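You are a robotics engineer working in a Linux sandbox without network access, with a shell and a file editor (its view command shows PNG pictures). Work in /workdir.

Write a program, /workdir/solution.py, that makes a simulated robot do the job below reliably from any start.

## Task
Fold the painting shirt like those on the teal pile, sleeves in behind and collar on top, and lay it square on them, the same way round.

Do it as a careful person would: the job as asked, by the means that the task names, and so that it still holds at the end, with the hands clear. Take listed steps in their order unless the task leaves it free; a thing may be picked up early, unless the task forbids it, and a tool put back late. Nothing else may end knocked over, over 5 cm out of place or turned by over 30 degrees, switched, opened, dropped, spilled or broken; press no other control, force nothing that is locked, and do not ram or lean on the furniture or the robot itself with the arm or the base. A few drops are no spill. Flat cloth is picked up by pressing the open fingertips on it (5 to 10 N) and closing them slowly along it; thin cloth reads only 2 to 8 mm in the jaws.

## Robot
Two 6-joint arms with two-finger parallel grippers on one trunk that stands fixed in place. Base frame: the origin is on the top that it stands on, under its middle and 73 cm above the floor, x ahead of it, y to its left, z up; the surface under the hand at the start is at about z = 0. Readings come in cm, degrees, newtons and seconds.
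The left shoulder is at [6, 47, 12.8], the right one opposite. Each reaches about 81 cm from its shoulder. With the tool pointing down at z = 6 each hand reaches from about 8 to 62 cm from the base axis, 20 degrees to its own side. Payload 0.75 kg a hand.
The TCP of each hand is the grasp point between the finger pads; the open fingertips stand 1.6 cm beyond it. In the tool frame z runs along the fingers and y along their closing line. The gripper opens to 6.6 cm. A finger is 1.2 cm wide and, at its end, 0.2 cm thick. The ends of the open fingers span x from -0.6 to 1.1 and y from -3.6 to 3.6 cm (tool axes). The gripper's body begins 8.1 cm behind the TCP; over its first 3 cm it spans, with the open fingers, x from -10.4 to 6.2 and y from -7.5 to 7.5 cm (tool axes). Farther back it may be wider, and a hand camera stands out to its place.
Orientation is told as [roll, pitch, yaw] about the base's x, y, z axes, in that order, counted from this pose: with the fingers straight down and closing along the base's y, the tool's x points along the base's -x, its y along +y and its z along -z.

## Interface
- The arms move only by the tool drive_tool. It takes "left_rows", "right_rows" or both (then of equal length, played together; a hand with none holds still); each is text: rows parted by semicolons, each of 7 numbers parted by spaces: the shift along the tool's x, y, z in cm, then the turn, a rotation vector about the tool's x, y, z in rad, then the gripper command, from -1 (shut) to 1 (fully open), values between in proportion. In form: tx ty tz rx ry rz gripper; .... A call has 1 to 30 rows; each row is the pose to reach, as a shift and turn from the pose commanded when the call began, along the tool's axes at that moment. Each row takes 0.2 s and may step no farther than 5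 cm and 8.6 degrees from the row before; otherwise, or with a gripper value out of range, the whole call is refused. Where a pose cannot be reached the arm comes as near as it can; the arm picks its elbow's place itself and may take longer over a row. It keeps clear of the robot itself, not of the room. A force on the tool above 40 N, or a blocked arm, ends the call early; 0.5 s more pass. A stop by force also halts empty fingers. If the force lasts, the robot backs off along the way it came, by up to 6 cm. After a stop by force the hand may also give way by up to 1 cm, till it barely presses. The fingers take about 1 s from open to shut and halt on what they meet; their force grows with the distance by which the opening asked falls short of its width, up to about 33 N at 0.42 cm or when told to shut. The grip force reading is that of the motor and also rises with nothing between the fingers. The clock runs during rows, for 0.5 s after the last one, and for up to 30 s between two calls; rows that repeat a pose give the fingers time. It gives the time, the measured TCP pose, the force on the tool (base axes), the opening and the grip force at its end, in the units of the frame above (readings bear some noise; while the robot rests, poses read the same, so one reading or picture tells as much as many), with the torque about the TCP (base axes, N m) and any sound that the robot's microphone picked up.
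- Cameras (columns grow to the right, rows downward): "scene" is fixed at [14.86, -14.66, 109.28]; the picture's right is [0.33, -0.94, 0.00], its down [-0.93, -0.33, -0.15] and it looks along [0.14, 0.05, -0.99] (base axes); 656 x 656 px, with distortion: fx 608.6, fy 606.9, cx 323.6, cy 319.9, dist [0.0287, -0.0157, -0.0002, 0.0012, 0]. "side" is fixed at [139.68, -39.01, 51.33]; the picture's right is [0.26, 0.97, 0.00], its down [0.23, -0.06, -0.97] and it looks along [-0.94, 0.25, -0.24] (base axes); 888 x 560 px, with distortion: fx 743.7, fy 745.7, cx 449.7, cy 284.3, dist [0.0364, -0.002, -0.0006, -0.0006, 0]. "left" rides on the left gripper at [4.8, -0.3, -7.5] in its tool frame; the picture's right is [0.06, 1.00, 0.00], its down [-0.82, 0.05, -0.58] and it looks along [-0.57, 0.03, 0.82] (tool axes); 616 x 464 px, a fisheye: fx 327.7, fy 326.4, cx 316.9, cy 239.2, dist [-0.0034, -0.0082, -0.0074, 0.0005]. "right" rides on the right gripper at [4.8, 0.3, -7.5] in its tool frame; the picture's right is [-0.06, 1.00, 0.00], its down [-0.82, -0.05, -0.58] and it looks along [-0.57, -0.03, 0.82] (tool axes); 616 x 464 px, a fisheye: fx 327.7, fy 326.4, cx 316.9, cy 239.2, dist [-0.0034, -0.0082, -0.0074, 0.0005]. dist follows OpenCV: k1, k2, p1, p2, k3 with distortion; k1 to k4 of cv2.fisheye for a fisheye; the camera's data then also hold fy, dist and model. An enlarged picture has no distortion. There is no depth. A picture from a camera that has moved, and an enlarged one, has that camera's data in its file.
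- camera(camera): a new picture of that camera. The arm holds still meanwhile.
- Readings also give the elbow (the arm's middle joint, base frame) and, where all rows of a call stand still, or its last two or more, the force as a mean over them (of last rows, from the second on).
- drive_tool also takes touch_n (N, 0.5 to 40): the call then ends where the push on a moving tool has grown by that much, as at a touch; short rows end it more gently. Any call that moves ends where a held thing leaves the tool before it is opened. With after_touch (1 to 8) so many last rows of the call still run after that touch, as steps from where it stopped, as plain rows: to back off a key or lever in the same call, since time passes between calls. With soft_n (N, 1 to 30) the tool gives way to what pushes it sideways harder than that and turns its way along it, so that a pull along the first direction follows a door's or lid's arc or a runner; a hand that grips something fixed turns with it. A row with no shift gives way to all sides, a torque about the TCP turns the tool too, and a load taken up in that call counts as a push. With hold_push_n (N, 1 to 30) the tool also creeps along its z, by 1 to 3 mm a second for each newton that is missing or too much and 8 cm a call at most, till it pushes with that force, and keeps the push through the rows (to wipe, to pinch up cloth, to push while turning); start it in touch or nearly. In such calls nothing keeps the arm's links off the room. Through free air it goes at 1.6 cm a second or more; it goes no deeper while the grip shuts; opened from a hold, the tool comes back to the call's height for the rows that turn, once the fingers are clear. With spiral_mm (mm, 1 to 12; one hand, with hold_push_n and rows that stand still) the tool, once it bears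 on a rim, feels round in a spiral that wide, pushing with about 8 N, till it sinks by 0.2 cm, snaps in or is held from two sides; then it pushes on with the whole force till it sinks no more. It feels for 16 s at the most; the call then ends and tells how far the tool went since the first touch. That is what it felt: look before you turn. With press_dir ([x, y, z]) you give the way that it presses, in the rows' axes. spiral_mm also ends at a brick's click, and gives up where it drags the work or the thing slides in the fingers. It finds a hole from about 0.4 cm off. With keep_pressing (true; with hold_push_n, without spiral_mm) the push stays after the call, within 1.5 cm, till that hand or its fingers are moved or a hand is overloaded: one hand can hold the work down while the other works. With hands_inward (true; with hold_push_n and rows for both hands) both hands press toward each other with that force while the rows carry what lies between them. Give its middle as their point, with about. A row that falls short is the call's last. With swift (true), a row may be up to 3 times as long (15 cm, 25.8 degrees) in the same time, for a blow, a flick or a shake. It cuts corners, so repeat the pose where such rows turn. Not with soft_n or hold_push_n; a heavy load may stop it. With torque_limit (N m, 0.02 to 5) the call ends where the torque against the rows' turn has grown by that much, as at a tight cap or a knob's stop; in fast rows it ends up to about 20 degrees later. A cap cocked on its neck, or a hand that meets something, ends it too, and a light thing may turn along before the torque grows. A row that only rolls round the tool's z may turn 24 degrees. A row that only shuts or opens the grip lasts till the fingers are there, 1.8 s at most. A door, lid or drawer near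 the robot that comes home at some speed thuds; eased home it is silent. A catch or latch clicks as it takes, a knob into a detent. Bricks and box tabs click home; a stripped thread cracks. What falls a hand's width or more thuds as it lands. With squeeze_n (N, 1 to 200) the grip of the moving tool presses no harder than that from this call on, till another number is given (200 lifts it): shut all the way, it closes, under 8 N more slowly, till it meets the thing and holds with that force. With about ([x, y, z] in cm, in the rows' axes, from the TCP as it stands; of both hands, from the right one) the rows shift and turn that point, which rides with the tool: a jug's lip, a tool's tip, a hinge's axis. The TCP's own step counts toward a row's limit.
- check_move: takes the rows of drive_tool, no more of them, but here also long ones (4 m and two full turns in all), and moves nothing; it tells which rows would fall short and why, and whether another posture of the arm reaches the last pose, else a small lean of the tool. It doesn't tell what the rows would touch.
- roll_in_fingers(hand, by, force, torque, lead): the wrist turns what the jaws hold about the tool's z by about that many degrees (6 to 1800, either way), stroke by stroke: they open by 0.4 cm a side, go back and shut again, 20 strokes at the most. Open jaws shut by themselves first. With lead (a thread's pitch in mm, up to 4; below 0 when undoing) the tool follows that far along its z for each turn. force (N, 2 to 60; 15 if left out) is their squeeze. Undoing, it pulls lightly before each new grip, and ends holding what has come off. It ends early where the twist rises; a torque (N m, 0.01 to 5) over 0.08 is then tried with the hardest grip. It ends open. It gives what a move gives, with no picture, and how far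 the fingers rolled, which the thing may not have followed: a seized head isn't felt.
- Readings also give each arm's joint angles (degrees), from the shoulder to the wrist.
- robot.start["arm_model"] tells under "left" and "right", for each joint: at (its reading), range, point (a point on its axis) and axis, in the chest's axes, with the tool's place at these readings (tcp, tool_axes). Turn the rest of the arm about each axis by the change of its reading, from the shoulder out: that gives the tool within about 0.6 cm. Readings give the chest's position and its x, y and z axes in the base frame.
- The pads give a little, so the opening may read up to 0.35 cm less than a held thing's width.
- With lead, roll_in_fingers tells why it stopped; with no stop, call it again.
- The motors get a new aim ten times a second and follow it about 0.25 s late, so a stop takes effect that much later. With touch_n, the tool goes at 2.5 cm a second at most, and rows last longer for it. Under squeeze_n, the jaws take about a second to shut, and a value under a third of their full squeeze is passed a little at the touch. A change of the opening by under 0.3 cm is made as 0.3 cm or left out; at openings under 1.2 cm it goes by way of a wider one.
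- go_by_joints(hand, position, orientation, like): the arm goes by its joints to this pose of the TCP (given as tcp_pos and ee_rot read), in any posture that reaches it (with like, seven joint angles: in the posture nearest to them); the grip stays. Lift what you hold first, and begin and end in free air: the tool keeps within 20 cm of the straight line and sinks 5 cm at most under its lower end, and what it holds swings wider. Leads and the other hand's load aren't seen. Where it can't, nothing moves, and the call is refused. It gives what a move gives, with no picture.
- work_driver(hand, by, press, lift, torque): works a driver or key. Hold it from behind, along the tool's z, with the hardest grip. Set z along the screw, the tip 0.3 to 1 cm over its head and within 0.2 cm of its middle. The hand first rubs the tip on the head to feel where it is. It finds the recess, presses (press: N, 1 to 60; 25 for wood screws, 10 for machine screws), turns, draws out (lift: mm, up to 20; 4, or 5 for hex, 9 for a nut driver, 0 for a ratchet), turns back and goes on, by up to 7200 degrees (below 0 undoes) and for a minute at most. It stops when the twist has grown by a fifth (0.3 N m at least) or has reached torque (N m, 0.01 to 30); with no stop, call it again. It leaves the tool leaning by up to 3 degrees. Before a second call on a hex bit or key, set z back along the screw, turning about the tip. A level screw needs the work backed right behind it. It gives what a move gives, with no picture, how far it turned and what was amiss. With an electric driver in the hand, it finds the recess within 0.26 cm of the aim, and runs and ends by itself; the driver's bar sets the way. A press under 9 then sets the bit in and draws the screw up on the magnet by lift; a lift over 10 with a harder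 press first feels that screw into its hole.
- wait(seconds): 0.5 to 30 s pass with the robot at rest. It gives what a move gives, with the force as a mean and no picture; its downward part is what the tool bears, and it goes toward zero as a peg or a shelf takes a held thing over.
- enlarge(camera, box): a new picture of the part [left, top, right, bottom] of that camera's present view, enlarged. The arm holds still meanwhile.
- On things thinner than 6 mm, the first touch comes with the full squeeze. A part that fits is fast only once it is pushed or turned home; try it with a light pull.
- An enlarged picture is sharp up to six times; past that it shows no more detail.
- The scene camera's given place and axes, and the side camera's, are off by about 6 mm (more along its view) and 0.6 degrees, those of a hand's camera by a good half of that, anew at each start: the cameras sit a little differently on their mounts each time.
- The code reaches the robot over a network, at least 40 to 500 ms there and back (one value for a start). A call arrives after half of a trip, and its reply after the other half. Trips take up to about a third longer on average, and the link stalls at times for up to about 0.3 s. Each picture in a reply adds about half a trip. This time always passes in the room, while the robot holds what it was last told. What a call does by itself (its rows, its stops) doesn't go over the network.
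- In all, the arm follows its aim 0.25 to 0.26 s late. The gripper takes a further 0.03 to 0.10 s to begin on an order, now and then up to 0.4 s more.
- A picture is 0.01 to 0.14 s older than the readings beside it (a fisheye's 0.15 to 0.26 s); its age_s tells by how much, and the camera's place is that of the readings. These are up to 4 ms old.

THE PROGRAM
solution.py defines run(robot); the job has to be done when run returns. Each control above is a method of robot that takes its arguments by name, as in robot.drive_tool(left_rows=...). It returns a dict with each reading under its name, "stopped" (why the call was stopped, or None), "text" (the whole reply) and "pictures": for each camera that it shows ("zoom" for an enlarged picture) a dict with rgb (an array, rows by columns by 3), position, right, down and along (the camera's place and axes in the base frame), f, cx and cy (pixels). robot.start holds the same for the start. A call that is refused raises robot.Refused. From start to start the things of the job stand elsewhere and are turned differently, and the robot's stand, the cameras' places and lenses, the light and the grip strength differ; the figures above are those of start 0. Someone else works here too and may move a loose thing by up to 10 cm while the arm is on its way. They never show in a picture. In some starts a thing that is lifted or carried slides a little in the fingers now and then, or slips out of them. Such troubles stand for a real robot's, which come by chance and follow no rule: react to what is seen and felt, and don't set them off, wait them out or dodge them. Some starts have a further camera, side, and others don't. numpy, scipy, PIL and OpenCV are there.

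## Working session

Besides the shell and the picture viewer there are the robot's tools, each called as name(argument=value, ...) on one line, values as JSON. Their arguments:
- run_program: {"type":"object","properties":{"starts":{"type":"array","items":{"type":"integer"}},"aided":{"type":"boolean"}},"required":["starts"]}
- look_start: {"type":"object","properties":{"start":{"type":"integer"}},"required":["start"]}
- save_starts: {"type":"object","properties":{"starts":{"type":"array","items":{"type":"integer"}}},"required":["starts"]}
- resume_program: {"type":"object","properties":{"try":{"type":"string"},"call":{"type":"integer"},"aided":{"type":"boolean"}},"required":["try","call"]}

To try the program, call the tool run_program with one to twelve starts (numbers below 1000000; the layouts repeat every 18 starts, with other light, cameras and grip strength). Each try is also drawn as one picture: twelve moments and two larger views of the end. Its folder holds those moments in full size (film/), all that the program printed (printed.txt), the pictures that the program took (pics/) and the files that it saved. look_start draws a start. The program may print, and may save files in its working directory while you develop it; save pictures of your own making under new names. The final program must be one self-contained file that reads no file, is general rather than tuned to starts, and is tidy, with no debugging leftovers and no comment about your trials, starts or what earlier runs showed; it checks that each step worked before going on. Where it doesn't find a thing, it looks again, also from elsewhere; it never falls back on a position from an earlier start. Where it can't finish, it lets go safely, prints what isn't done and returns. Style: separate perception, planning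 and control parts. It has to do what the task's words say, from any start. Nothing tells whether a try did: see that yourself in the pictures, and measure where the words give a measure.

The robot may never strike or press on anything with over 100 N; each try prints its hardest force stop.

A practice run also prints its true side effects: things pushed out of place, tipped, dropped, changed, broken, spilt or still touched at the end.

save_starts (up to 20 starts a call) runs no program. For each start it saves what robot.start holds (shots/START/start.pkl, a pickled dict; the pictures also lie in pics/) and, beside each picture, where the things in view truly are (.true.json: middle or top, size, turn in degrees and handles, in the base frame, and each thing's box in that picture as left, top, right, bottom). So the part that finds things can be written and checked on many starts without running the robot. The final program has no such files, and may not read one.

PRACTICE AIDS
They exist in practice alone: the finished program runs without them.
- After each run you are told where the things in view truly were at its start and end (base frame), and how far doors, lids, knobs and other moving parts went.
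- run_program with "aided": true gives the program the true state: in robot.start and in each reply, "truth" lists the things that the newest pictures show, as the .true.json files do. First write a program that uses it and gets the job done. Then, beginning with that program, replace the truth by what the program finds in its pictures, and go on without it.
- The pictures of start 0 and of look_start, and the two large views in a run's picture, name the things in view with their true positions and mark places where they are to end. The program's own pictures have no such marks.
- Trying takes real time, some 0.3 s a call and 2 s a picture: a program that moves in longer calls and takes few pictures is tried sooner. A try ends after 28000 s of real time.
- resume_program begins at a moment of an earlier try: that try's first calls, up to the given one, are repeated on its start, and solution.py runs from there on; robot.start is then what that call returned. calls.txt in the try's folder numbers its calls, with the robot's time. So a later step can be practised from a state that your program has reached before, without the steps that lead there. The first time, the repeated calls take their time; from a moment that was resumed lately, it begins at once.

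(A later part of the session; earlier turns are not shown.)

```bash
cd /workdir; cat dev/s1_head.py dev/s2_see.py | tail -n +421
```

```text
    reach = np.linalg.norm(edge - middle, axis=1)
    peaks = np.flatnonzero(reach == ndimage.maximum_filter1d(reach, int(5.0 / CELL), mode="wrap"))
    peaks = sorted(peaks, key=lambda k: -reach[k] - (edge[k] - middle) @ way)
    return [(edge[k], unit(edge[k] - middle)) for k in peaks]


def edge_along(mask, start, way, limit=40.0):
    """How far from start the cloth ends in the given direction."""
    steps = np.arange(0.0, limit, 0.1)
    inside = np.flatnonzero(sample(mask, start + np.outer(steps, way)) > 0.4)
    return steps[inside[-1]] if len(inside) else 0.0


def polygon_mask(points):
    cells = np.round(16 * (np.asarray(points) - CORNER) / CELL).astype(np.int32)[:, ::-1]
    return cv2.fillPoly(np.zeros(GRID.shape[:2], np.uint8), [np.ascontiguousarray(cells)], 1, shift=4) > 0


def area(mask):
    return mask.sum() * CELL ** 2


@dataclass
class Spread:
    """A shirt lying lengthwise; the place's origin is between the collar's tips and its heading toward the hem."""
    place: Place
    mask: np.ndarray

    def side(self, side, ahead):
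        """How far out from the middle line the cloth reaches."""
        return edge_along(self.mask, self.place.point(ahead), direction(self.place.heading + 90.0 * side), 30.0)

    def top(self, left):
        return 12.0 - edge_along(self.mask, self.place.point(12.0, left), direction(self.place.heading + 180.0), 18.0)

    def hem(self, left):
        return 25.0 + edge_along(self.mask, self.place.point(25.0, left), direction(self.place.heading), 25.0)

    def length(self):
        return np.median([self.hem(left) for left in range(-6, 7)])

    def cuff(self, side, within=24.0):
        """The sleeve's upper outer corner, in the shirt's own axes and no farther from the collar than within."""
        edge = self.place.local(outline(self.mask))
        return edge[np.argmax(edge @ [-0.2, side] - 100.0 * (edge[:, 0] > within))]

    def tucked(self, side):
        """How much of the sleeve's length doesn't show."""
        return CUFF[1] - side * self.cuff(side)[1]


def fit_shirt(view, mask, headings, folded=()):
    """Where the shirt's outline, without the sides that are folded in, fits the mask best."""
    distance, visible = CELL * signed_distance(mask), grown(view.seen, -1.0)
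    model = resampled(np.vstack([WHOLE_SHIRT, WHOLE_SHIRT[:1]]), np.arange(0.0, 172.0, 1.0))
    for side in folded:
        model = model[side * model[:, 1] < FOLD_LINE - 2.0]
    weight = np.where(np.abs(model[:, 1]) > 16.5, 0.2, np.where(model[:, 0] > 42.0, 0.4, 1.0))
    middle, own_middle = GRID[mask].mean(axis=0), np.array([21.0, -3.6 * sum(folded)])

    def misfit(guess):
        place = Place(guess[:2], guess[2])
        points = place.points(model)
        return np.append(weight * sample(distance, points) * (0.2 + 0.8 * sample(visible, points)),
                         np.maximum(np.linalg.norm(place.points(own_middle) - middle) - 5.0, 0.0) * np.ones(30))

    fits = [optimize.least_squares(misfit, [*Place(middle, heading).points(-own_middle), heading], loss="soft_l1",
                                   f_scale=0.5, x_scale=[1.0, 1.0, 3.0], max_nfev=30,
                                   jac=lambda guess: optimize.approx_fprime(guess, misfit, 0.1))
            for heading in headings]
    best = min(fits, key=lambda fit: fit.cost).x
    return Spread(Place(best[:2], wrapped(best[2])), mask)


def find_spread(view, mask, neckline, laid):
    """The shirt, if it lies at full length; laid tells that its collar is known to be toward the robot."""
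    if area(mask) > 1000.0:
        spread = fit_shirt(view, mask, (-15.0, 15.0) if laid else np.arange(0.0, 360.0, 60.0))
        if area(mask & polygon_mask(spread.place.points(WHOLE_SHIRT))) > 0.85 * area(mask):
            return spread
    if laid or neckline.misfit < 0.3:
        spread = fit_strip(Spread(neckline.place if neckline.misfit < 0.3 else
                                  Place(np.array([GRID[mask][:, 0].min(), GRID[mask][:, 1].mean()]), 0.0), mask))
        if spread.hem(0.0) > 33.0 and spread.top(0.0) < 4.0:
            return spread
    return None


def wrinkled(view, spread, first, last):
    """The area of the body, between these distances from the collar, on which light and shade show folds."""
    body = polygon_mask(spread.place.points([(first, -12.0), (first, 12.0), (last, 12.0), (last, -12.0)]))
    ridges = ndimage.gaussian_filter(view.shade, 0.35 / CELL) - ndimage.gaussian_filter(view.shade, 1.2 / CELL)
    return area(body & grown(spread.mask, -2.5) & (np.abs(ridges) > 0.05))


def open_faults(view, spread):
    """What keeps the shirt from lying open, as shares of what can be put up with; the cuffs may be tucked under."""
    whole = polygon_mask(spread.place.points(WHOLE_SHIRT))
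    ahead, out = np.moveaxis(spread.place.local(GRID), -1, 0)
    hem = max(np.median([spread.hem(left) for left in range(-12, 13, 2)]), HEM[0] - 3.5)
    missing = grown(whole, -1.0) & ~spread.mask & view.seen & (np.abs(out) < HEM[1]) & (ahead < hem - 1.0)
    return {"body": area(missing) / 12.0,
            "sleeves": max(map(spread.tucked, (1, -1))) / MOST_TUCKED,
            "collar": max(wrinkled(view, spread, 4.0, 14.0) / 22.0, spread.top(0.0) / 3.5),
            "wrinkles": wrinkled(view, spread, 14.0, 38.0) / 36.0,
            "beyond": area(spread.mask & ~grown(whole, 1.5)) / 30.0}


def side_fold_faults(spread, side):
    rows = np.arange(5.0, 40.0, 1.0)
    edge = np.array([spread.side(side, row) for row in rows])
    slope, middle = np.polyfit(rows - 22.0, edge, 1)
    return {"off the line": abs(middle - FOLD_LINE) / 2.0, "askew": max(slope / 3.3, -slope / 4.5) * 42.0,
            "uneven": np.abs(edge - middle - slope * (rows - 22.0)).max() / 1.8}


def fit_strip(spread):
    """The shirt with its sides folded in, placed by its long edges and its collar."""
    rows = np.arange(6.0, 38.0, 1.0)
    middles = [(spread.side(1, row) - spread.side(-1, row)) / 2 for row in rows]
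    slope, offset = np.polyfit(rows, middles, 1)
    strip = Spread(Place(spread.place.point(0.0, offset), spread.place.heading + np.degrees(np.arctan(slope))),
                   spread.mask)
    tips = np.mean([min(strip.top(side * out) for out in np.arange(3.0, 8.0, 0.25)) for side in (1, -1)])
    return Spread(Place(strip.place.point(tips), strip.place.heading), spread.mask)


def strip_faults(strip):
    sides = np.array([[strip.side(side, row) for row in np.arange(4.0, 40.0, 1.0)] for side in (1, -1)])
    width = np.median(sides.sum(axis=0))
    return {"width": abs(width + 0.4 - 2 * PILE_HALF[1]) / 2.2,
            "bulge": (sides.max() - width / 2) / 1.8,
            "dent": (width / 2 - sides.min()) / 3.0,
            "length": max(strip.length() - HEM[0], min(HEM[0], NEAREST_EDGE - strip.place.origin[0]) - strip.length()) / 3.0}


@dataclass
class Box:
    """A rectangle that cloth fills, and by how much the outline departs from it."""
    place: Place
    half: np.ndarray
    sticking_out: float
    hollow: float


def fit_box(mask, guess):
    """The box, turned by about guess, that the mask fills; its rear end may be ragged."""
    edge, fits = outline(mask), []
    for heading in guess + np.arange(-20.0, 20.1, 1.0):
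        local = Place(np.zeros(2), heading).local(edge)
        low, high = np.percentile(local, [[3, 12], [88, 88]], axis=0)[:, [0, 1], [0, 1]]
        beyond = np.max(np.maximum(low - local, local - high), axis=1)
        fits.append((np.mean(np.minimum(np.abs(beyond), 1.5)), heading, low, high, beyond))
    _, heading, low, high, beyond = min(fits, key=lambda fit: fit[0])
    place = Place(Place(np.zeros(2), heading).points((low + high) / 2), wrapped(heading))
    return Box(place, (high - low) / 2 + 0.1, beyond.max(), -beyond.min())


@dataclass
class Packet:
    """The folded shirt; the place's origin is its middle and its heading points to the fold."""
    place: Place
    half: np.ndarray
    flower: Place
    faults: dict

    def moved_to(self, flower):
        """The same packet with its flower there, and turned by less than an eighth."""
        flower = Place(flower.origin, self.flower.heading + wrapped(flower.heading - self.flower.heading, 90.0))
        return Packet(self.place.moved_like(self.flower, flower), self.half, flower, self.faults)

    @property
    def margin(self):
        """How far its flower is from the fold."""
        return self.half[0] - self.place.local(self.flower.origin)[0]


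def ridged(view, mask, box):
    """The area on top of a folded shirt, apart from its flower and collar, on which the shading shows ridges."""
    ahead, aside = np.moveaxis(box.place.local(GRID), -1, 0)
    ahead += box.half[0]
    plain = (grown(mask, -1.25) & ~grown(grown(view.petals != 0, 2.0), -1.25) & (ahead > 3.0)
             & (np.hypot(ahead / 8.5, aside / 6.8) > 1.0))
    fine, coarse = (ndimage.gaussian_filter(view.shade * plain, width / CELL)
                    / np.maximum(ndimage.gaussian_filter(1.0 * plain, width / CELL), 1e-3) for width in (0.3, 1.5))
    return area(plain & (np.abs(fine - coarse) > 0.08))


def flower_on(view, mask):
    """The clearest flower on the cloth as (clearness, place), or None."""
    return next((found for found in find_flowers(view) if sample(mask, [found[1].origin])[0] > 0.5), None)


def fit_packet(view, mask):
    """The folded shirt with its faults, as shares of what can be put up with; None if its flower isn't on top."""
    found = flower_on(view, mask)
    if found is None:
        return None
    clearness, flower = found
    quarters = np.round((bearing(flower.origin - GRID[mask].mean(axis=0)) - flower.heading) / 90)
    box = fit_box(mask, flower.heading + 90.0 * quarters)
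    ahead, aside = box.place.local(outline(mask)).T
    tips = np.mean([ahead[side * aside > 2.0].min(initial=0.0) for side in (1, -1)])
    half = np.array([(box.half[0] - tips) / 2, box.half[1]])
    place = Place(box.place.point(box.half[0] - half[0]), box.place.heading)
    return Packet(place, half, flower, {
        "length": abs(half[0] + 0.35 - PILE_HALF[0]) / 1.2, "width": abs(half[1] - PILE_HALF[1]) / 1.2,
        "sticking out": box.sticking_out / 1.5, "hollow": box.hollow / 3.5,
        "fold": abs(half[0] - place.local(flower.origin)[0] - FLOWER_MARGIN) / 2.2,
        "off the middle": abs(place.local(flower.origin)[1]) / 2.0,
        "ridges": ridged(view, mask, box) / 32.0, "creased flower": 0.28 / clearness})


def footprint(mask, eye, top):
    """The ground that an upright thing covers, from a mask that is true to scale at its top but takes in its sides."""
    return mask & (sample(mask, eye[:2] + (GRID - eye[:2]) * (1.0 - (top - 0.5) / eye[2])) > 0.5)


def stack_place(mask, heading):
    """Where the pile is under the shirt; collar tips and rounded edges put the box around both a little off it."""
    box = fit_box(mask, heading).place
    return Place(box.point(0.55, -0.5), box.heading)


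def followed(packet, view, pile):
    """The packet where its flower now is: that one trails the pile's own, if it doesn't hide it."""
    flowers = [flower for _, flower in find_flowers(view) if outside(pile, PILE_HALF, flower.origin) < 25.0]
    return packet.moved_to(min(flowers, key=lambda flower: pile.local(flower.origin)[0])) if flowers else None


def flower_miss(view, expected):
    """The way from the flower that lies near the expected point to this point; none if there is no such flower."""
    misses = (expected - flower.origin for _, flower in find_flowers(view))
    return next((miss for miss in misses if np.linalg.norm(miss) < 3.5), np.zeros(2))


def stack_faults(view, mask, packet):
    """What is amiss with the pile and the packet on it, seen as one."""
    stack = fit_packet(view, mask)
    if stack is None:
        return {"no flower on top": np.inf}
    return {"short of the fold": (stack.margin - packet.margin) / 2.2,
            **{name: stack.faults[name] / 1.4 for name in ("length", "width", "sticking out", "ridges", "creased flower")}}


@dataclass
class Sprawl:
    """What can be told of a shirt that has yet to be opened out; spread, neckline and packet may be None."""
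    mask: np.ndarray
    spread: Spread
    neckline: Neckline
    reaches: dict
    face_up: bool
    faults: dict
    packet: Packet = None

    @property
    def lengthwise(self):
        """Whether it lies at full length before the robot, collar first."""
        place = self.spread and self.spread.place
        return place is not None and abs(place.heading) < 25.0 and place.origin[0] < 18.0 and abs(place.origin[1]) < 14.0


def survey(view, mask, laid, collar=None):
    """What the view tells; collar is where that has just been set down, if it has."""
    neckline, flower = find_neckline(mask), flower_on(view, mask)
    if collar is not None and (neckline.misfit > 0.3 or neckline.place.differs(collar)[0] > 6.0):
        neckline = Neckline(collar, 0.0, neckline.edge)
    spread, face_up = find_spread(view, mask, neckline, laid), flower is not None and flower[0] > 0.22
    if spread is not None:
        if neckline.misfit > 0.28 or neckline.place.differs(spread.place)[0] > 6.0:
            neckline = Neckline(spread.place, 0.0, neckline.edge)
        return Sprawl(mask, spread, neckline, {side: neckline.reach(side) for side in (1, -1)}, face_up,
                      open_faults(view, spread))
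    packet = fit_packet(view, mask) if face_up and area(mask) < 500.0 else None
    if packet is not None and packet.faults["hollow"] < 1.3 and packet.faults["width"] < 2.0:
        neckline = Neckline(Place(packet.place.point(-packet.half[0]), packet.place.heading), 0.0, neckline.edge)
        return Sprawl(mask, None, neckline, {1: 8.5, -1: 8.5}, face_up, {}, packet)
    if neckline.misfit > 0.3:
        return Sprawl(mask, None, None, {}, face_up, {})
    return Sprawl(mask, None, neckline, {side: clean_shoulder(view, neckline, side) for side in (1, -1)}, face_up, {})
```

```bash
cd /workdir; cat dev/s4_plan.py | head -330
```

```text
# ---------------------------------------------------------------------------
# Planning: sliding the pile
# ---------------------------------------------------------------------------

# How far the fingers lean forward, and sideways toward the table's edge.
PUSH_LEANS = ((15.0, 3.0), (20.0, 3.0), (25.0, 3.0), (30.0, 3.0), (35.0, 3.0), (20.0, 9.0), (32.0, 9.0))
PUSH_HEIGHT = 1.1
PUSH_RUN_UP = 3.3
PUSH_TWIST = 2.3
MOST_SLANT = 5.0
FRICTION_RADIUS = 8.6
DOCK_FARTHEST = 41.5
FOOT_ROOM = 4.0
AXLE = 6.0

# Furniture may stand beside the table, behind and to the left of this point.
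ROOM_CORNER = np.array([23.0, 60.0])
ROBOT_FEET = ((np.zeros(2), MAST_FOOT), (SHOULDER["left"][:2], 11.5))


def room(place):
    """How far the pile is from the robot's feet; pushed against one, it would ride up on it."""
    return min(outside(place, PILE_HALF, foot) - radius for foot, radius in ROBOT_FEET)


@dataclass(frozen=True)
class Push:
    """An arc along which two fingertips can slide the pile without losing it; way is counted from its heading."""
    start: Place
    way: float
    length: float
    turn: float

    @classmethod
    def between(cls, start, end):
        chord, turn = end.origin - start.origin, wrapped(end.heading - start.heading)
        return cls(start, bearing(chord.T) - start.heading - turn / 2,
                   np.maximum(np.linalg.norm(chord, axis=-1) / np.sinc(turn / 360.0), 1e-3), turn)

    def place(self, share=1.0):
        turn = share * self.turn
        chord = share * self.length * np.sinc(turn / 360.0) * direction(self.start.heading + self.way + turn / 2)
        return Place(self.start.origin + chord, self.start.heading + turn)

    def first_part(self, longest):
        """As much of the push as can be made without a look."""
        share = 1.0 if self.length < longest else 1.0 - 0.62 * longest / self.length
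        return Push(self.start, self.way, share * self.length, share * self.turn)

    @property
    def slant(self):
        return wrapped(self.way, 90.0)

    @property
    def face(self):
        """Half the depth and half the width of the pile as seen by the fingers."""
        return PILE_HALF if round((self.way - self.slant) / 90.0) % 2 == 0 else PILE_HALF[::-1]

    @property
    def contact(self):
        """Where the line of the needed force meets the pushed side, to the left of its middle."""
        return -np.radians(self.turn) / self.length * FRICTION_RADIUS ** 2

    @property
    def crowding(self):
        """By how much the wrist has too little room at the start."""
        tip, way = self.fingers(0.0, PUSH_RUN_UP)
        wrist = tip - 5.5 * direction(way)
        return max(9.0 - np.linalg.norm(np.maximum((wrist - ROOM_CORNER) * [1, -1], 0.0)), 0.0)

    @property
    def effort(self):
        return 18.0 + self.length + 0.3 * self.slant ** 2 + 0.2 * self.contact ** 2

    @property
    def cost(self):
        """Pushes on the rounded fold or on the collar end tend to shift the shirts against each other."""
        end = {0: 15.0, 2: 30.0}.get(round((self.way - self.slant) / 90.0) % 4, 0.0)
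        return self.effort + end + 3.0 * self.crowding + 9.0 * max(FOOT_ROOM - room(self.place()), 0.0)

    def fingers(self, share, back=0.0):
        """The point between the fingertips, and the way they push; a long side settles a little askew on them."""
        place, limit = self.place(share), self.face[1] - 5.2
        facing = Place(place.origin, place.heading + self.way - self.slant)
        return (facing.point(-self.face[0] - back, np.clip(self.contact, -limit, limit)),
                facing.heading + PUSH_TWIST * direction(self.way - self.slant)[1])

    def stages(self, run_up=PUSH_RUN_UP):
        return [(0.0, run_up)] + [(share, 0.0) for share in np.linspace(0, 1, 7)] + [(1.0, PUSH_RUN_UP)]

    def steady(self):
        return abs(self.slant) < MOST_SLANT and abs(self.contact) < self.face[1] - 4.0

    def pusher(self, spare=0.0):
        """The hand and the lean with which the whole push is within reach, or None."""
        stages = [self.fingers(share, back) for share, back in self.stages()[::2]]
        for lean in PUSH_LEANS:
            for hand in HANDS:
                if all(within_reach(hand, at_height(tip, PUSH_HEIGHT), pointing(push_lean(lean, way)[None]), spare)[0]
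                       and (lean[0] < 24.0 or motor_leads(hand, tip, way)) for tip, way in stages):
                    return hand, lean
        return None

    def path(self, run_up, askew):
        """The poses of the pushing hand, given by how much its fingers truly stand turned."""
        hand, lean = self.pusher()
        stages = [self.fingers(share, back) for share, back in self.stages(run_up)]
        tip, middle = stages[4]
        yaw = middle if all(motor_leads(hand, *stage) for stage in stages[::2]) else middle + 180.0
        natural = bearing(outward(hand, tip))
        yaw = natural + wrapped(yaw - natural) - askew
        return [hand_pose(hand, at_height(tip, PUSH_HEIGHT), yaw + way - middle, push_lean(lean, way))
                for tip, way in stages]

    def clear(self, bounds, obstacles, spare=0.0):
        least_room = min(FOOT_ROOM, room(self.start), max(room(self.place()), 1.5)) - 0.5
        for share, back in self.stages():
            place, (tip, _) = self.place(share), self.fingers(share, back)
            if np.any(place.origin > np.maximum(bounds, self.start.origin + 0.01)) or room(place) < least_room:
                return False
            if len(obstacles) and (np.linalg.norm(obstacles - tip, axis=1).min() < 5.0
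                                   or (share > 0.3 and outside(place, PILE_HALF, obstacles).min() < 1.0)):
                return False
        return self.pusher(spare) is not None and retrievable(self.place())


def retrievable(place):
    """Whether a pile before the robot could be pushed back to the left, even if it had gone somewhat too far."""
    overshot = Place(place.point(1.0, -2.0), place.heading + 3.0)
    return place.origin[1] > 15.0 or Push(overshot, 90.0, 10.0, -30.0).pusher() is not None


def push_lean(lean, way):
    """The fingertips lead, so that they meet the lowest shirt alone; the one nearer the table's edge is kept higher."""
    across = direction(way - 90.0)
    return lean[0] * direction(way) + lean[1] * across[0] * across


def motor_leads(hand, tip, way):
    """Whether the wrist rolls far enough to turn the gripper's motor that way, where a lean lifts it."""
    return abs(wrapped(way - bearing(outward(hand, tip)))) < WRIST_ROLL - 5.0


def plan_pushes(start, goals, bounds, obstacles=()):
    """The cheapest pushes, three at the most, that take the pile to one of the goals (place, cost), or None.

    bounds limits the x and y of its middle, so that it stays on the table; obstacles are points to keep off.
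    """
    ends = Place(np.array([goal.origin for goal, _ in goals]), np.array([goal.heading for goal, _ in goals]))
    extras = np.array([extra for _, extra in goals])

    def finished(cost, pushes, most):
        place = pushes[-1].place() if pushes else start
        arcs = Push.between(place, ends)
        fitting = np.flatnonzero(np.abs(arcs.slant) < MOST_SLANT)
        lasts = [(Push.between(place, goals[k][0]), extras[k])
                 for k in fitting[np.argsort((arcs.effort + extras)[fitting])[:most]]]
        return [(cost + last.cost + extra, pushes + [last]) for last, extra in lasts if last.steady()]

    def extended(cost, pushes, step, bends):
        arcs = [Push(pushes[-1].place() if pushes else start, way, length, bend * length)
                for way in (0.0, 90.0, 180.0, 270.0) for bend in np.linspace(-4.2, 4.2, bends)
                for length in np.arange(3.0, 30.0, step)]
        return [(cost + push.cost, pushes + [push]) for push in arcs if push.steady()]

    def cheapest(plans):
        return next((pushes for _, pushes in sorted(plans, key=lambda plan: plan[0])
                     if all(push.clear(bounds, obstacles, 1.3 * (push is not pushes[0])) for push in pushes[::-1])), None)

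    return (cheapest(finished(0.0, [], len(goals)) + [plan for first in extended(0.0, [], 1.5, 15)
                                                      for plan in finished(*first, 4)])
            or cheapest(plan for first in extended(0.0, [], 4.0, 7) if first[1][0].clear(bounds, obstacles)
                        for second in extended(*first, 4.0, 7) for plan in finished(*second, 2)))


def dock_leeway(pile, packet):
    """By how much the pile could be farther off and still let the packet be pinched and drawn onto it."""
    corners = pile.local(packet.place.points(packet.half * [[1.0, 0.7], [1.0, -0.7]]))
    gap = -PILE_HALF[0] - corners[:, 0].max()
    reach = np.linalg.norm(pile.point(8.8, -6.5) - SHOULDER["right"][:2])
    return min(gap - 4.2, 16.0 - gap, (5.5 - abs(corners[:, 1].mean())) / 1.5,
               (20.0 - abs(wrapped(pile.heading - packet.place.heading))) / 4.0,
               DOCK_FARTHEST + 2.0 - pile.origin[0], (70.0 - reach) / 1.3)


def dock_goals(packet):
    axle, heading = packet.place.point(-AXLE), packet.place.heading
    places = [Place(axle + (AXLE + packet.half[0] + gap + PILE_HALF[0]) * direction(heading + swing), heading + swing + skew)
              for gap in np.arange(5.0, 10.1, 1.0) for swing in np.arange(-15.0, 16.0, 3.0)
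              for skew in np.arange(-15.0, 10.0, 4.0)]
    return [(place, 14.0 * max(2.2 - leeway, 0.0) + 0.5 * abs(place.heading - heading + 3.0))
            for place in places for leeway in [dock_leeway(place, packet)] if leeway > 0.5 and retrievable(place)]


def goals_near(place):
    shifts = [np.array([x, y]) for x in np.arange(-1.8, 2.0, 0.9) for y in np.arange(-1.8, 2.0, 0.9) if np.hypot(x, y) < 2.1]
    return [(Place(place.origin + shift, place.heading + turn), 4.0 * shift @ shift + 0.5 * abs(turn))
            for shift in shifts for turn in (-12.0, -8.0, -4.0, 0.0, 4.0, 8.0, 12.0)]


# ---------------------------------------------------------------------------
# Planning: pinches and the ways that the cloth is taken along
# ---------------------------------------------------------------------------

OTHER = {"left": "right", "right": "left"}
LAY_REACH = 12.5
LAY_SLACK = 1.0
CUFF_LINE = 9.8
HEM_GRIP = 40.0
HEM_LINE = 10.5
HEM_STROKE = 1.5
HALF_FOLD_LINE = 24.4
COLLAR_SLANT = 25.0
COLLAR_INSIDE = (3.6, 2.8)
COLLAR_RAISE = 11.0
COLLAR_ARC = 0.42
COLLAR_WIDEN = 0.3
TOWED = Place(np.array([12.0, -17.5]), 30.0)
UNTOWED = Place(np.array([33.0, -4.0]), 180.0)
TOW_LAG = 12.0
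CORNER_INSIDE = {"left": 3.4, "right": 2.8}
CLIMB_STRETCH = 0.5
FLOWER_LAG = 0.9
CLIMB_WIDEN = 0.5

# The hands' x, z, forward lean and slack: the hem swings out and is drawn back over the table, face down.
LIFT = ((36.0, 20.0, 0.0, 0.0), (40.0, 38.0, 10.0, 0.0), (44.0, 46.0, 25.0, 0.0))
SWING = ((52.0, 41.0, 50.0, 0.0), (56.0, 39.0, 85.0, 0.0), (56.0, 35.0, 80.0, 0.0), (46.0, 31.0, 80.0, 0.0),
         (36.0, 20.0, 65.0, 0.0))
LANDING = ((28.0, 11.0, 35.0, 0.0), (24.0, 7.5, 20.0, 0.4), (20.5, 3.5, 10.0, 0.9), (18.5, 1.3, 5.0, 1.0),
           (13.3, 1.0, 0.0, 0.0))

# Where the point between the hands is, and how far they have turned about it.
HALF_TURN = ((35.0, 4.0, 42.0, 50.0), (31.0, 8.0, 34.0, 105.0), (31.0, 5.0, 12.0, 105.0), (31.0, -3.0, 1.5, 105.0))
TURNED_COLLAR = Place(np.array([30.0, -7.0]), 75.0)

# How far the packet has yet to go, the grips' height and, where it is looked at, the flower's.
# Held high, the packet hardly drags at the pile's top shirt.
CLIMB = ((22.0, 8.5, None), (14.0, 12.5, None), (5.9, 12.5, 9.5), (3.7, 10.0, None), (2.1, 7.8, 7.1), (0.0, 5.5, None))


@dataclass
class Pinch:
    """A pinch of an edge: one fingertip stays on the cloth at spot, and the other sweeps the edge toward it."""
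    pose: Pose
    spot: np.ndarray
    out: np.ndarray
    opening: float
    inward: np.ndarray

    def varied(self, tilt, farther_in=0.0):
        """The same pinch with the sweeping fingertip lower, and moved into the cloth."""
        shift = farther_in * self.inward
        return replace(self, spot=self.spot + shift, pose=tool_pose(self.pose.tip + at_height(shift, 0.0), self.pose.yaw,
                                                                    self.pose.lean - tilt * self.out))


def edge_pinch(hand, edge, out, inside, opening, lean=(0.0, 0.0), near=None, z=0.0):
    out = unit(out)
    spot = np.asarray(edge, float) - inside * out
    middle = spot + out * opening / 2
    shut = hand_pose(hand, at_height(spot, z), jaw_yaw(hand, middle, out, near), lean, level=True)
    return Pinch(hand_pose(hand, at_height(middle, z), shut.yaw, shut.lean, level=True), spot, out, opening, -out)


def lean_apart(hand, distance):
    """The lean that keeps two grippers clear of each other whose fingertips are so far apart."""
    return np.array([0.0, -SIDE[hand]]) * np.clip(2.6 * (26.5 - distance), 0.0, 32.0)


def pair_pinches(edges):
    """A pinch for each hand at the two edges (point, way out), the left hand's first."""
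    apart = np.linalg.norm(edges[0][0] - edges[1][0]) - 2.0
    return {hand: edge_pinch(hand, point, out, 2.7, 4.6, lean_apart(hand, apart), near=-75.0 * SIDE[hand])
            for hand, (point, out) in zip(HANDS, edges)}


def shoulder_pinches(neckline, reaches):
    """A pinch for each hand on the shoulders, so far along them, and where on the open shirt's edge that is."""
    reaches = {side: min(along, LAY_REACH) for side, along in reaches.items()}
    sides = sorted(reaches, key=lambda side: -neckline.shoulder(side, reaches[side])[0][1])
    return (pair_pinches([neckline.shoulder(side, reaches[side]) for side in sides]),
            {hand: resampled(HALF_SHIRT, [reaches[side]])[0] - [4.6, 0.5] for hand, side in zip(HANDS, sides)})


def tip_pinches(mask, skip):
    """Pinches of two tips that are far apart, passing over so many of the best pairs, and the hold between them."""
    tips = outer_tips(mask, np.zeros(2))
    pairs = sorted(((left, right) for left in tips for right in tips if left[0][1] > right[0][1] + 14.0),
                   key=lambda pair: -np.linalg.norm(pair[0][0] - pair[1][0]))
    pinches = first_feasible(pair_pinches, [(pair,) for pair in pairs[skip:] + pairs[:skip]])
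    half = np.clip(np.linalg.norm(pinches["left"].spot - pinches["right"].spot) / 2, 7.0, 20.0)
    return pinches, {hand: np.array([0.0, half]) for hand in HANDS}


def laying_line(pile):
    """The y along which the shirt is laid, so that its sleeve stays clear of the pile."""
    return np.clip(pile.points(PILE_HALF * [[-1, -1], [0, -1]])[:, 1].min() - 29.0, -3.0, 0.0)


def setting_down_paths(poses):
    """Lowers what hangs from these hands so that it is drawn out on the table."""
    start = 14.0 if len(poses) == 2 else -8.0
    return {hand: [hand_pose(hand, point, -90.0 * SIDE[hand]) for point in
                   ((38.0, SIDE[hand] * start, min(pose.tip[2], 36.0)), (24.0, SIDE[hand] * 15.0, 2.0))]
            for hand, pose in poses.items()}


def remedies(sprawl):
    """What may help a shirt that lies lengthwise, short of laying it anew; a hand stands for the sleeve on its side."""
    if area(sprawl.mask) < 1000.0:
        return []
    rumpled = max(sprawl.faults[name] for name in ("body", "wrinkles", "beyond")) > 1.0
    short = [hand for hand in sorted(HANDS, key=lambda hand: sprawl.reaches[SIDE[hand]])
             if sprawl.reaches[SIDE[hand]] < LAY_REACH or (not rumpled and sprawl.spread.tucked(SIDE[hand]) > MOST_TUCKED)]
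    return short + ["brush"] * bool(short) + ["collar"] * bool(sprawl.faults["collar"] > 1.0 and not rumpled)


def lay_paths(holds, middle, stages):
    """The stages as poses of the hands that hold the shoulders; a little slack lets the sleeves land outward."""
    apart = holds["left"][1] + holds["right"][1]
    most = np.clip((apart - 15.0) / 2, 0.0, 4.0 * LAY_SLACK)
    return {hand: [hand_pose(hand, [x + ahead * (z < 15.0), middle + SIDE[hand] * (out - most * slack), z], -90.0 * SIDE[hand],
                             lean_apart(hand, apart - 2 * most * slack) + [lean, 0.0])
                   for x, z, lean, slack in stages]
            for hand, (ahead, out) in holds.items()}
```

```bash
cd /workdir; cat dev/s4_plan.py | tail -n +331
```

```text
def half_turn_paths(holds):
    """Sets the shoulders down turned so far that each hand will next take the other one."""
    half = (holds["left"][1] + holds["right"][1]) / 2
    lean = max(np.linalg.norm(lean_apart("left", 2.0 * half)), 10.0)
    return {hand: [hand_pose(hand, at_height([x, y] + SIDE[hand] * half * direction(90.0 - turn), z),
                             -90.0 * SIDE[hand] - turn, -SIDE[hand] * lean * direction(90.0 - turn))
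                   for x, y, z, turn in HALF_TURN] for hand in HANDS}


def drag_plan(tip, out, end, z=0.0):
    """The hand, the pinch and the path that drag the cloth by a tip to the given end."""
    def by(hand):
        goal = np.array([end[0], SIDE[hand] * max(SIDE[hand] * end[1], -16.0)])
        if np.linalg.norm(tip - SHOULDER[hand][:2]) > (60.0 if hand == "right" else 68.0):
            raise Setback(f"the {hand} hand can't reach the shirt")
        pinch, way = edge_pinch(hand, tip, out, 3.0, 5.0, z=z), unit(goal - tip)
        yaw = pinch.pose.yaw + np.clip(wrapped(bearing(way) - bearing(out)), -60.0, 60.0)
        side = np.array([goal[0], tip[1] + 0.55 * (goal[1] - tip[1])])
        return hand, pinch, [hand_pose(hand, at_height(pinch.spot, z + 6.0), pinch.pose.yaw, pinch.pose.lean)] + [
            hand_pose(hand, at_height(point, up), yaw) for point, up in ((side, z + 7.0), (goal - 2.0 * way, 5.0), (goal, 1.5))]

    return first_feasible(by, [("right",), ("left",)])


def draw_apart_plan(mask, skip):
    """Drags a heap by a tip toward the side with more room, which brings out the shoulders."""
    side = -1.0 if GRID[mask][:, 1].mean() > -8.0 else 1.0
    tips = outer_tips(mask, np.array([0.1, 0.33 * side]))
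    return first_feasible(drag_plan, [(tip, out, (28.0, 12.0 if side > 0 else np.clip(tip[1] - 20.0, -32.0, -19.0)))
                                      for tip, out in tips[skip:] + tips[:skip]])


def shift_plan(mask, shift):
    """Drags the cloth by a leading tip so that it moves by about that much."""
    return first_feasible(drag_plan, [(tip, out, np.clip(tip + shift + 4.0 * unit(shift), (17.0, -32.0), (44.0, 22.0)))
                                      for tip, out in outer_tips(mask, 3.0 * unit(shift))])


def trailing_paths(place):
    """Both hands slide the body away from the collar, which draws out what is tucked under there."""
    return {hand: [hand_pose(hand, at_height(place.point(ahead, SIDE[hand] * 12.5), 0.3), -55.0 * SIDE[hand])
                   for ahead in np.arange(24.0, 33.1, 1.5)] for hand in HANDS}


def brush_paths(place):
    """Both hands stroke from the middle of the back outward, which turns out sleeves that lie on it."""
    return {hand: [hand_pose(hand, at_height(place.point(11.0, SIDE[hand] * out), 0.6), place.heading - 90.0 * SIDE[hand],
                             [0.0, -30.0 * SIDE[hand]] @ place.axes) for out in np.arange(5.5, 22.0, 1.0)]
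            for hand in HANDS}


def working_place(own, aside):
    """Where the shirt should lie to have its own side folded: shifted toward the hand that has to reach across."""
    return Place(np.array([5.8, -SIDE[own] * aside]), 0.0)


def folding_place(own):
    """Where the shirt is pulled by the side that is held; the second side's pull leaves the collar in the middle."""
    return working_place(own, 3.0) if own == "left" else Place(np.array([5.8, 0.0]), 4.0)


def slide_paths(spread, goal, folded):
    """Two fingertips pressed on the leading side, near its ends, take the shirt to the goal."""
    place = spread.place
    far = "left" if goal.point(25.0)[1] > place.point(25.0)[1] else "right"
    side = SIDE[far]
    out = -0.5 if side in folded else min(spread.side(side, 36.0), HEM[1]) - 2.2
    spots = {far: (36.0, side * out), OTHER[far]: (7.5, side * 7.2)}
    length = max(np.linalg.norm(goal.points(spot) - place.points(spot)) for spot in spots.values())
    stages = [Place(place.origin + share * (goal.origin - place.origin),
                    place.heading + share * (goal.heading - place.heading))
              for share in np.linspace(0.0, 1.0, 2 + int(length / 1.5))]
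    paths = {}
    for hand, spot in spots.items():
        ends = [hand_pose(hand, at_height(end.points(spot), 0.3), bearing(outward(hand, goal.points(spot))))
                for end in (place, goal)]
        lean = max((end.lean for end in ends), key=np.linalg.norm)
        paths[hand] = [hand_pose(hand, at_height(stage.points(spot), 0.3), ends[1].yaw, lean) for stage in stages]
    return paths


def first_feasible(plan, choices):
    """The plan for the first of the choices that the arms can carry out."""
    for choice in choices:
        try:
            return plan(*choice)
        except Setback:
            continue
    raise Setback("the cloth is out of reach")


def side_pinches(spread, own):
    """The own hand takes the cuff; the other reaches across for the side, near the hem."""
    side, place = SIDE[own], spread.place
    grip = min(HEM_GRIP, spread.hem(12.0 * side) - 2.4)

    def across(ahead, slant):
        edge = place.point(ahead, side * spread.side(side, ahead))
        return edge_pinch(OTHER[own], edge, direction(place.heading + side * slant), 2.4, 4.6, z=0.2)

    return {own: edge_pinch(own, place.points(spread.cuff(side, 14.5)), [-0.1, side] @ place.axes, 2.2, 4.6),
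            OTHER[own]: first_feasible(across, [(grip - short, slant) for short in (0.0, 3.0)
                                                for slant in (118.0, 130.0, 140.0)])}


def pull_paths(place, goal, grips):
    """Lifts what is held a little and pulls the shirt by it from place to goal."""
    return {hand: [hand_pose(hand, at_height(where.points(place.local(grip.tip[:2])), 2.0), grip.yaw, grip.lean)
                   for where in (place, goal)] for hand, grip in grips.items()}


def side_fold_paths(place, own, grips):
    """Arcs that turn the side that is held over its fold line."""
    side, paths = SIDE[own], {}
    for hand, grip in grips.items():
        ahead, out = place.local(grip.tip[:2])
        line, rest, trail = (CUFF_LINE, 1.6, 22.0) if hand == own else (HEM_LINE, 2.0, 0.0)
        radius = side * out - line
        height = radius + 1.0 if hand != own else 0.9 * radius
        paths[hand] = [hand_pose(hand, at_height(place.point(ahead, side * (line + radius * np.cos(np.pi * share))),
                                                 height * np.sin(np.pi * share) + rest * share),
                                 grip.yaw, grip.lean + [0.0, -side * trail * share] @ place.axes)
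                       for share in (0.2, 0.33, 0.5, 0.67, 0.8, 0.92, 1.0)]
    return paths


def collar_pinches(strip):
    """Pinches of the strip's two corners at the collar end, each through the body and the side that lies on it."""
    pinches = {}
    for hand in HANDS:
        side = SIDE[hand]
        aside = side * (strip.side(side, 6.0) - COLLAR_INSIDE[1])
        spot = strip.place.point(strip.top(aside) + COLLAR_INSIDE[0], aside)
        yaw = strip.place.heading - side * (90.0 + COLLAR_SLANT)
        pinches[hand] = edge_pinch(hand, spot, direction(yaw - 90.0 * side), 0.0, 5.2, 26.0 * direction(yaw), near=yaw)
    return pinches


def raising_paths(grips):
    """Lifts the collar, which draws the hem back from the table's edge."""
    return {hand: [hand_pose(hand, grip.tip + [0.0, 0.0, share * COLLAR_RAISE], grip.yaw, grip.lean) for share in (0.3, 1.0)]
            for hand, grip in grips.items()}


def half_fold_paths(strip, grips, drawn_back):
    """Arcs that take the collar past the hem; the jaws end as the mirror image of how they began."""
    paths = {}
    for hand, grip in grips.items():
        (ahead, out), side = strip.place.local(grip.tip[:2]), SIDE[hand]
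        span, paths[hand] = 2.0 * (HALF_FOLD_LINE - ahead), []
        for share in (0.2, 0.35, 0.5, 0.65, 0.8, 0.92, 1.0):
            tip = strip.place.point(ahead - drawn_back + span * share, out + side * COLLAR_WIDEN * share)
            height = 2.3 * share + COLLAR_ARC * span * max(np.sin(np.pi * share), 0.0) ** 0.8
            yaw = grip.yaw + 2.0 * COLLAR_SLANT * side * share
            paths[hand].append(hand_pose(hand, at_height(tip, height), yaw, 30.0 * direction(yaw)))
    return paths


def towed(packet):
    place = packet.place
    return np.all(np.less(Place(place.point(-AXLE), place.heading).differs(TOWED), (7.0, 15.0))) and dock_goals(packet)


def tow_heading(place):
    """The heading within the range through which the right wrist can roll."""
    return wrapped(place.heading - 280.0) + 280.0


def tow_pinch(packet):
    place = packet.place
    return edge_pinch("right", place.point(packet.half[0]), direction(place.heading), 2.6, 5.0,
                      near=tow_heading(place) - 250.0).varied(5.0)


def course_to_dock(place):
    """The stops (axle, first heading, last heading) that take a packet round to its place behind the dock."""
    start, heading = place.point(-AXLE), tow_heading(place)
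    corner = place.point(-AXLE + np.clip(start[0] - 31.0, 0.0, 16.0))
    course = heading + wrapped(bearing(TOWED.origin - corner) - heading, 180.0)
    if np.linalg.norm(TOWED.origin - corner) < 5.0:
        course = heading
    final = TOWED.heading + 360.0 + np.clip(0.3 * (TOWED.heading + 360.0 - course), -TOW_LAG, TOW_LAG)
    return (corner, heading, course), (TOWED.origin, course, final)


def course_back(place):
    """The stops that leave a packet with its collar away from the robot, where both hands can take the shoulders."""
    start, heading = place.point(-AXLE), tow_heading(place)
    course = heading + wrapped(bearing(UNTOWED.origin - start) - heading, 180.0)
    if np.linalg.norm(UNTOWED.origin - start) < 5.0:
        course = heading
    return (start, heading, course), (UNTOWED.origin, course, UNTOWED.heading - TOW_LAG)


def tow_path(packet, grip, course):
    """Takes the packet by its fold like a cart by its shaft, turning it about its axle at each stop of the course."""
    place, heading = packet.place, tow_heading(packet.place)
    shaft = place.local(grip.tip[:2]) + [AXLE, 0.0]
    stops = [(place.point(-AXLE), heading)]
    for axle, first, last in course:
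        stops += [(axle, way) for way in np.linspace(first, last, 2 + int(abs(last - first) / 10))]
    return [hand_pose("right", at_height(Place(axle, way).points(shaft), 1.8), grip.yaw + way - heading)
            for axle, way in stops], direction(stops[-1][1])


def surface(pile, point):
    """How high the table or the pile is under the point."""
    return PILE_TOP * np.clip(1.0 - outside(pile, PILE_HALF, point) / 4.0, 0.0, 1.0)


def corner_pinches(packet, pile):
    """Pinches near both ends of the fold; the left jaws close askew, so that their wrist can lean away from the robot."""
    place, pinches = packet.place, {}
    for hand, way, lean in (("left", np.clip(12.0, place.heading - 25.0, place.heading), 20.0), ("right", place.heading, -28.0)):
        edge = place.point(packet.half[0], SIDE[hand] * (packet.half[1] - CORNER_INSIDE[hand]))
        pinch = edge_pinch(hand, edge, direction(way), 2.6, 5.0, lean * direction(way - 90.0) - 7.0 * direction(way),
                           near=way - 90.0, z=surface(pile, edge))
        pinches[hand] = replace(pinch, inward=[-0.4, -0.8 * SIDE[hand]] @ place.axes)
    return pinches


def climb_poses(packet, grips, goal, short, z):
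    """The hands at that height, with the packet's middle so far short of the goal.

    The more the way turns to the left, the more the right hand truly gains on the left one, which is made up for.
    """
    poses, skew = {}, np.clip(0.04 * (goal.heading - 21.0), 0.0, 0.3)
    for hand, grip in grips.items():
        tip = goal.points(packet.place.local(grip.tip[:2])
                          + [SIDE[hand] * skew - CLIMB_STRETCH - short, SIDE[hand] * CLIMB_WIDEN])
        poses[hand] = hand_pose(hand, at_height(tip, z), grip.yaw + wrapped(goal.heading - packet.place.heading),
                                [0.0, -20.0 * SIDE[hand]] @ goal.axes)
    return poses


def lowered(pose, pile):
    """Where to let go of the fold when the way onto the pile is broken off."""
    drop = max(pose.tip[2] - CLIMB[-1][1], 0.0)
    return pose.shifted(at_height(0.4 * drop * direction(pile.heading), -drop))


def pull_off_plan(packet, pile):
    """Drags the shirt off the pile by the right side of its collar end."""
    edge = packet.place.point(-packet.half[0] + 5.0, -packet.half[1])
    return drag_plan(edge, direction(packet.place.heading - 90.0), (28.0, -32.0), surface(pile, edge))


def viewing_pose(hand, target):
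    """A pose from which the hand's camera looks down on the target past the fingers, widest along x if it can."""
    choices = [(np.hypot(x, y) + 0.3 * turn - 1.6 * distance, -SIDE[hand] * (90.0 - turn), (x, y), distance)
               for x in range(-36, 37, 9) for y in range(-36, 37, 9) for turn in (0, 30, 60, 90)
               for distance in (54.0, 46.0, 38.0)]
    for _, yaw, lean, distance in sorted(choices):
        axes = tool_pose([0, 0, 0], yaw, lean).axes
        sight = axes @ [-np.sin(np.radians(8.0)), 0.0, np.cos(np.radians(8.0))]
        tip = at_height(target, 0.0) - distance * sight + axes @ [-4.8, 0.0, 7.5 + FINGERTIP]
        if tip[0] > 14.0 and abs(tip[1]) < 58.0 and within_reach(hand, tip + [-1.0, 0.0, 0.5], axes[None, :, 2])[0]:
            return tool_pose(tip, yaw, lean)
    return None
```

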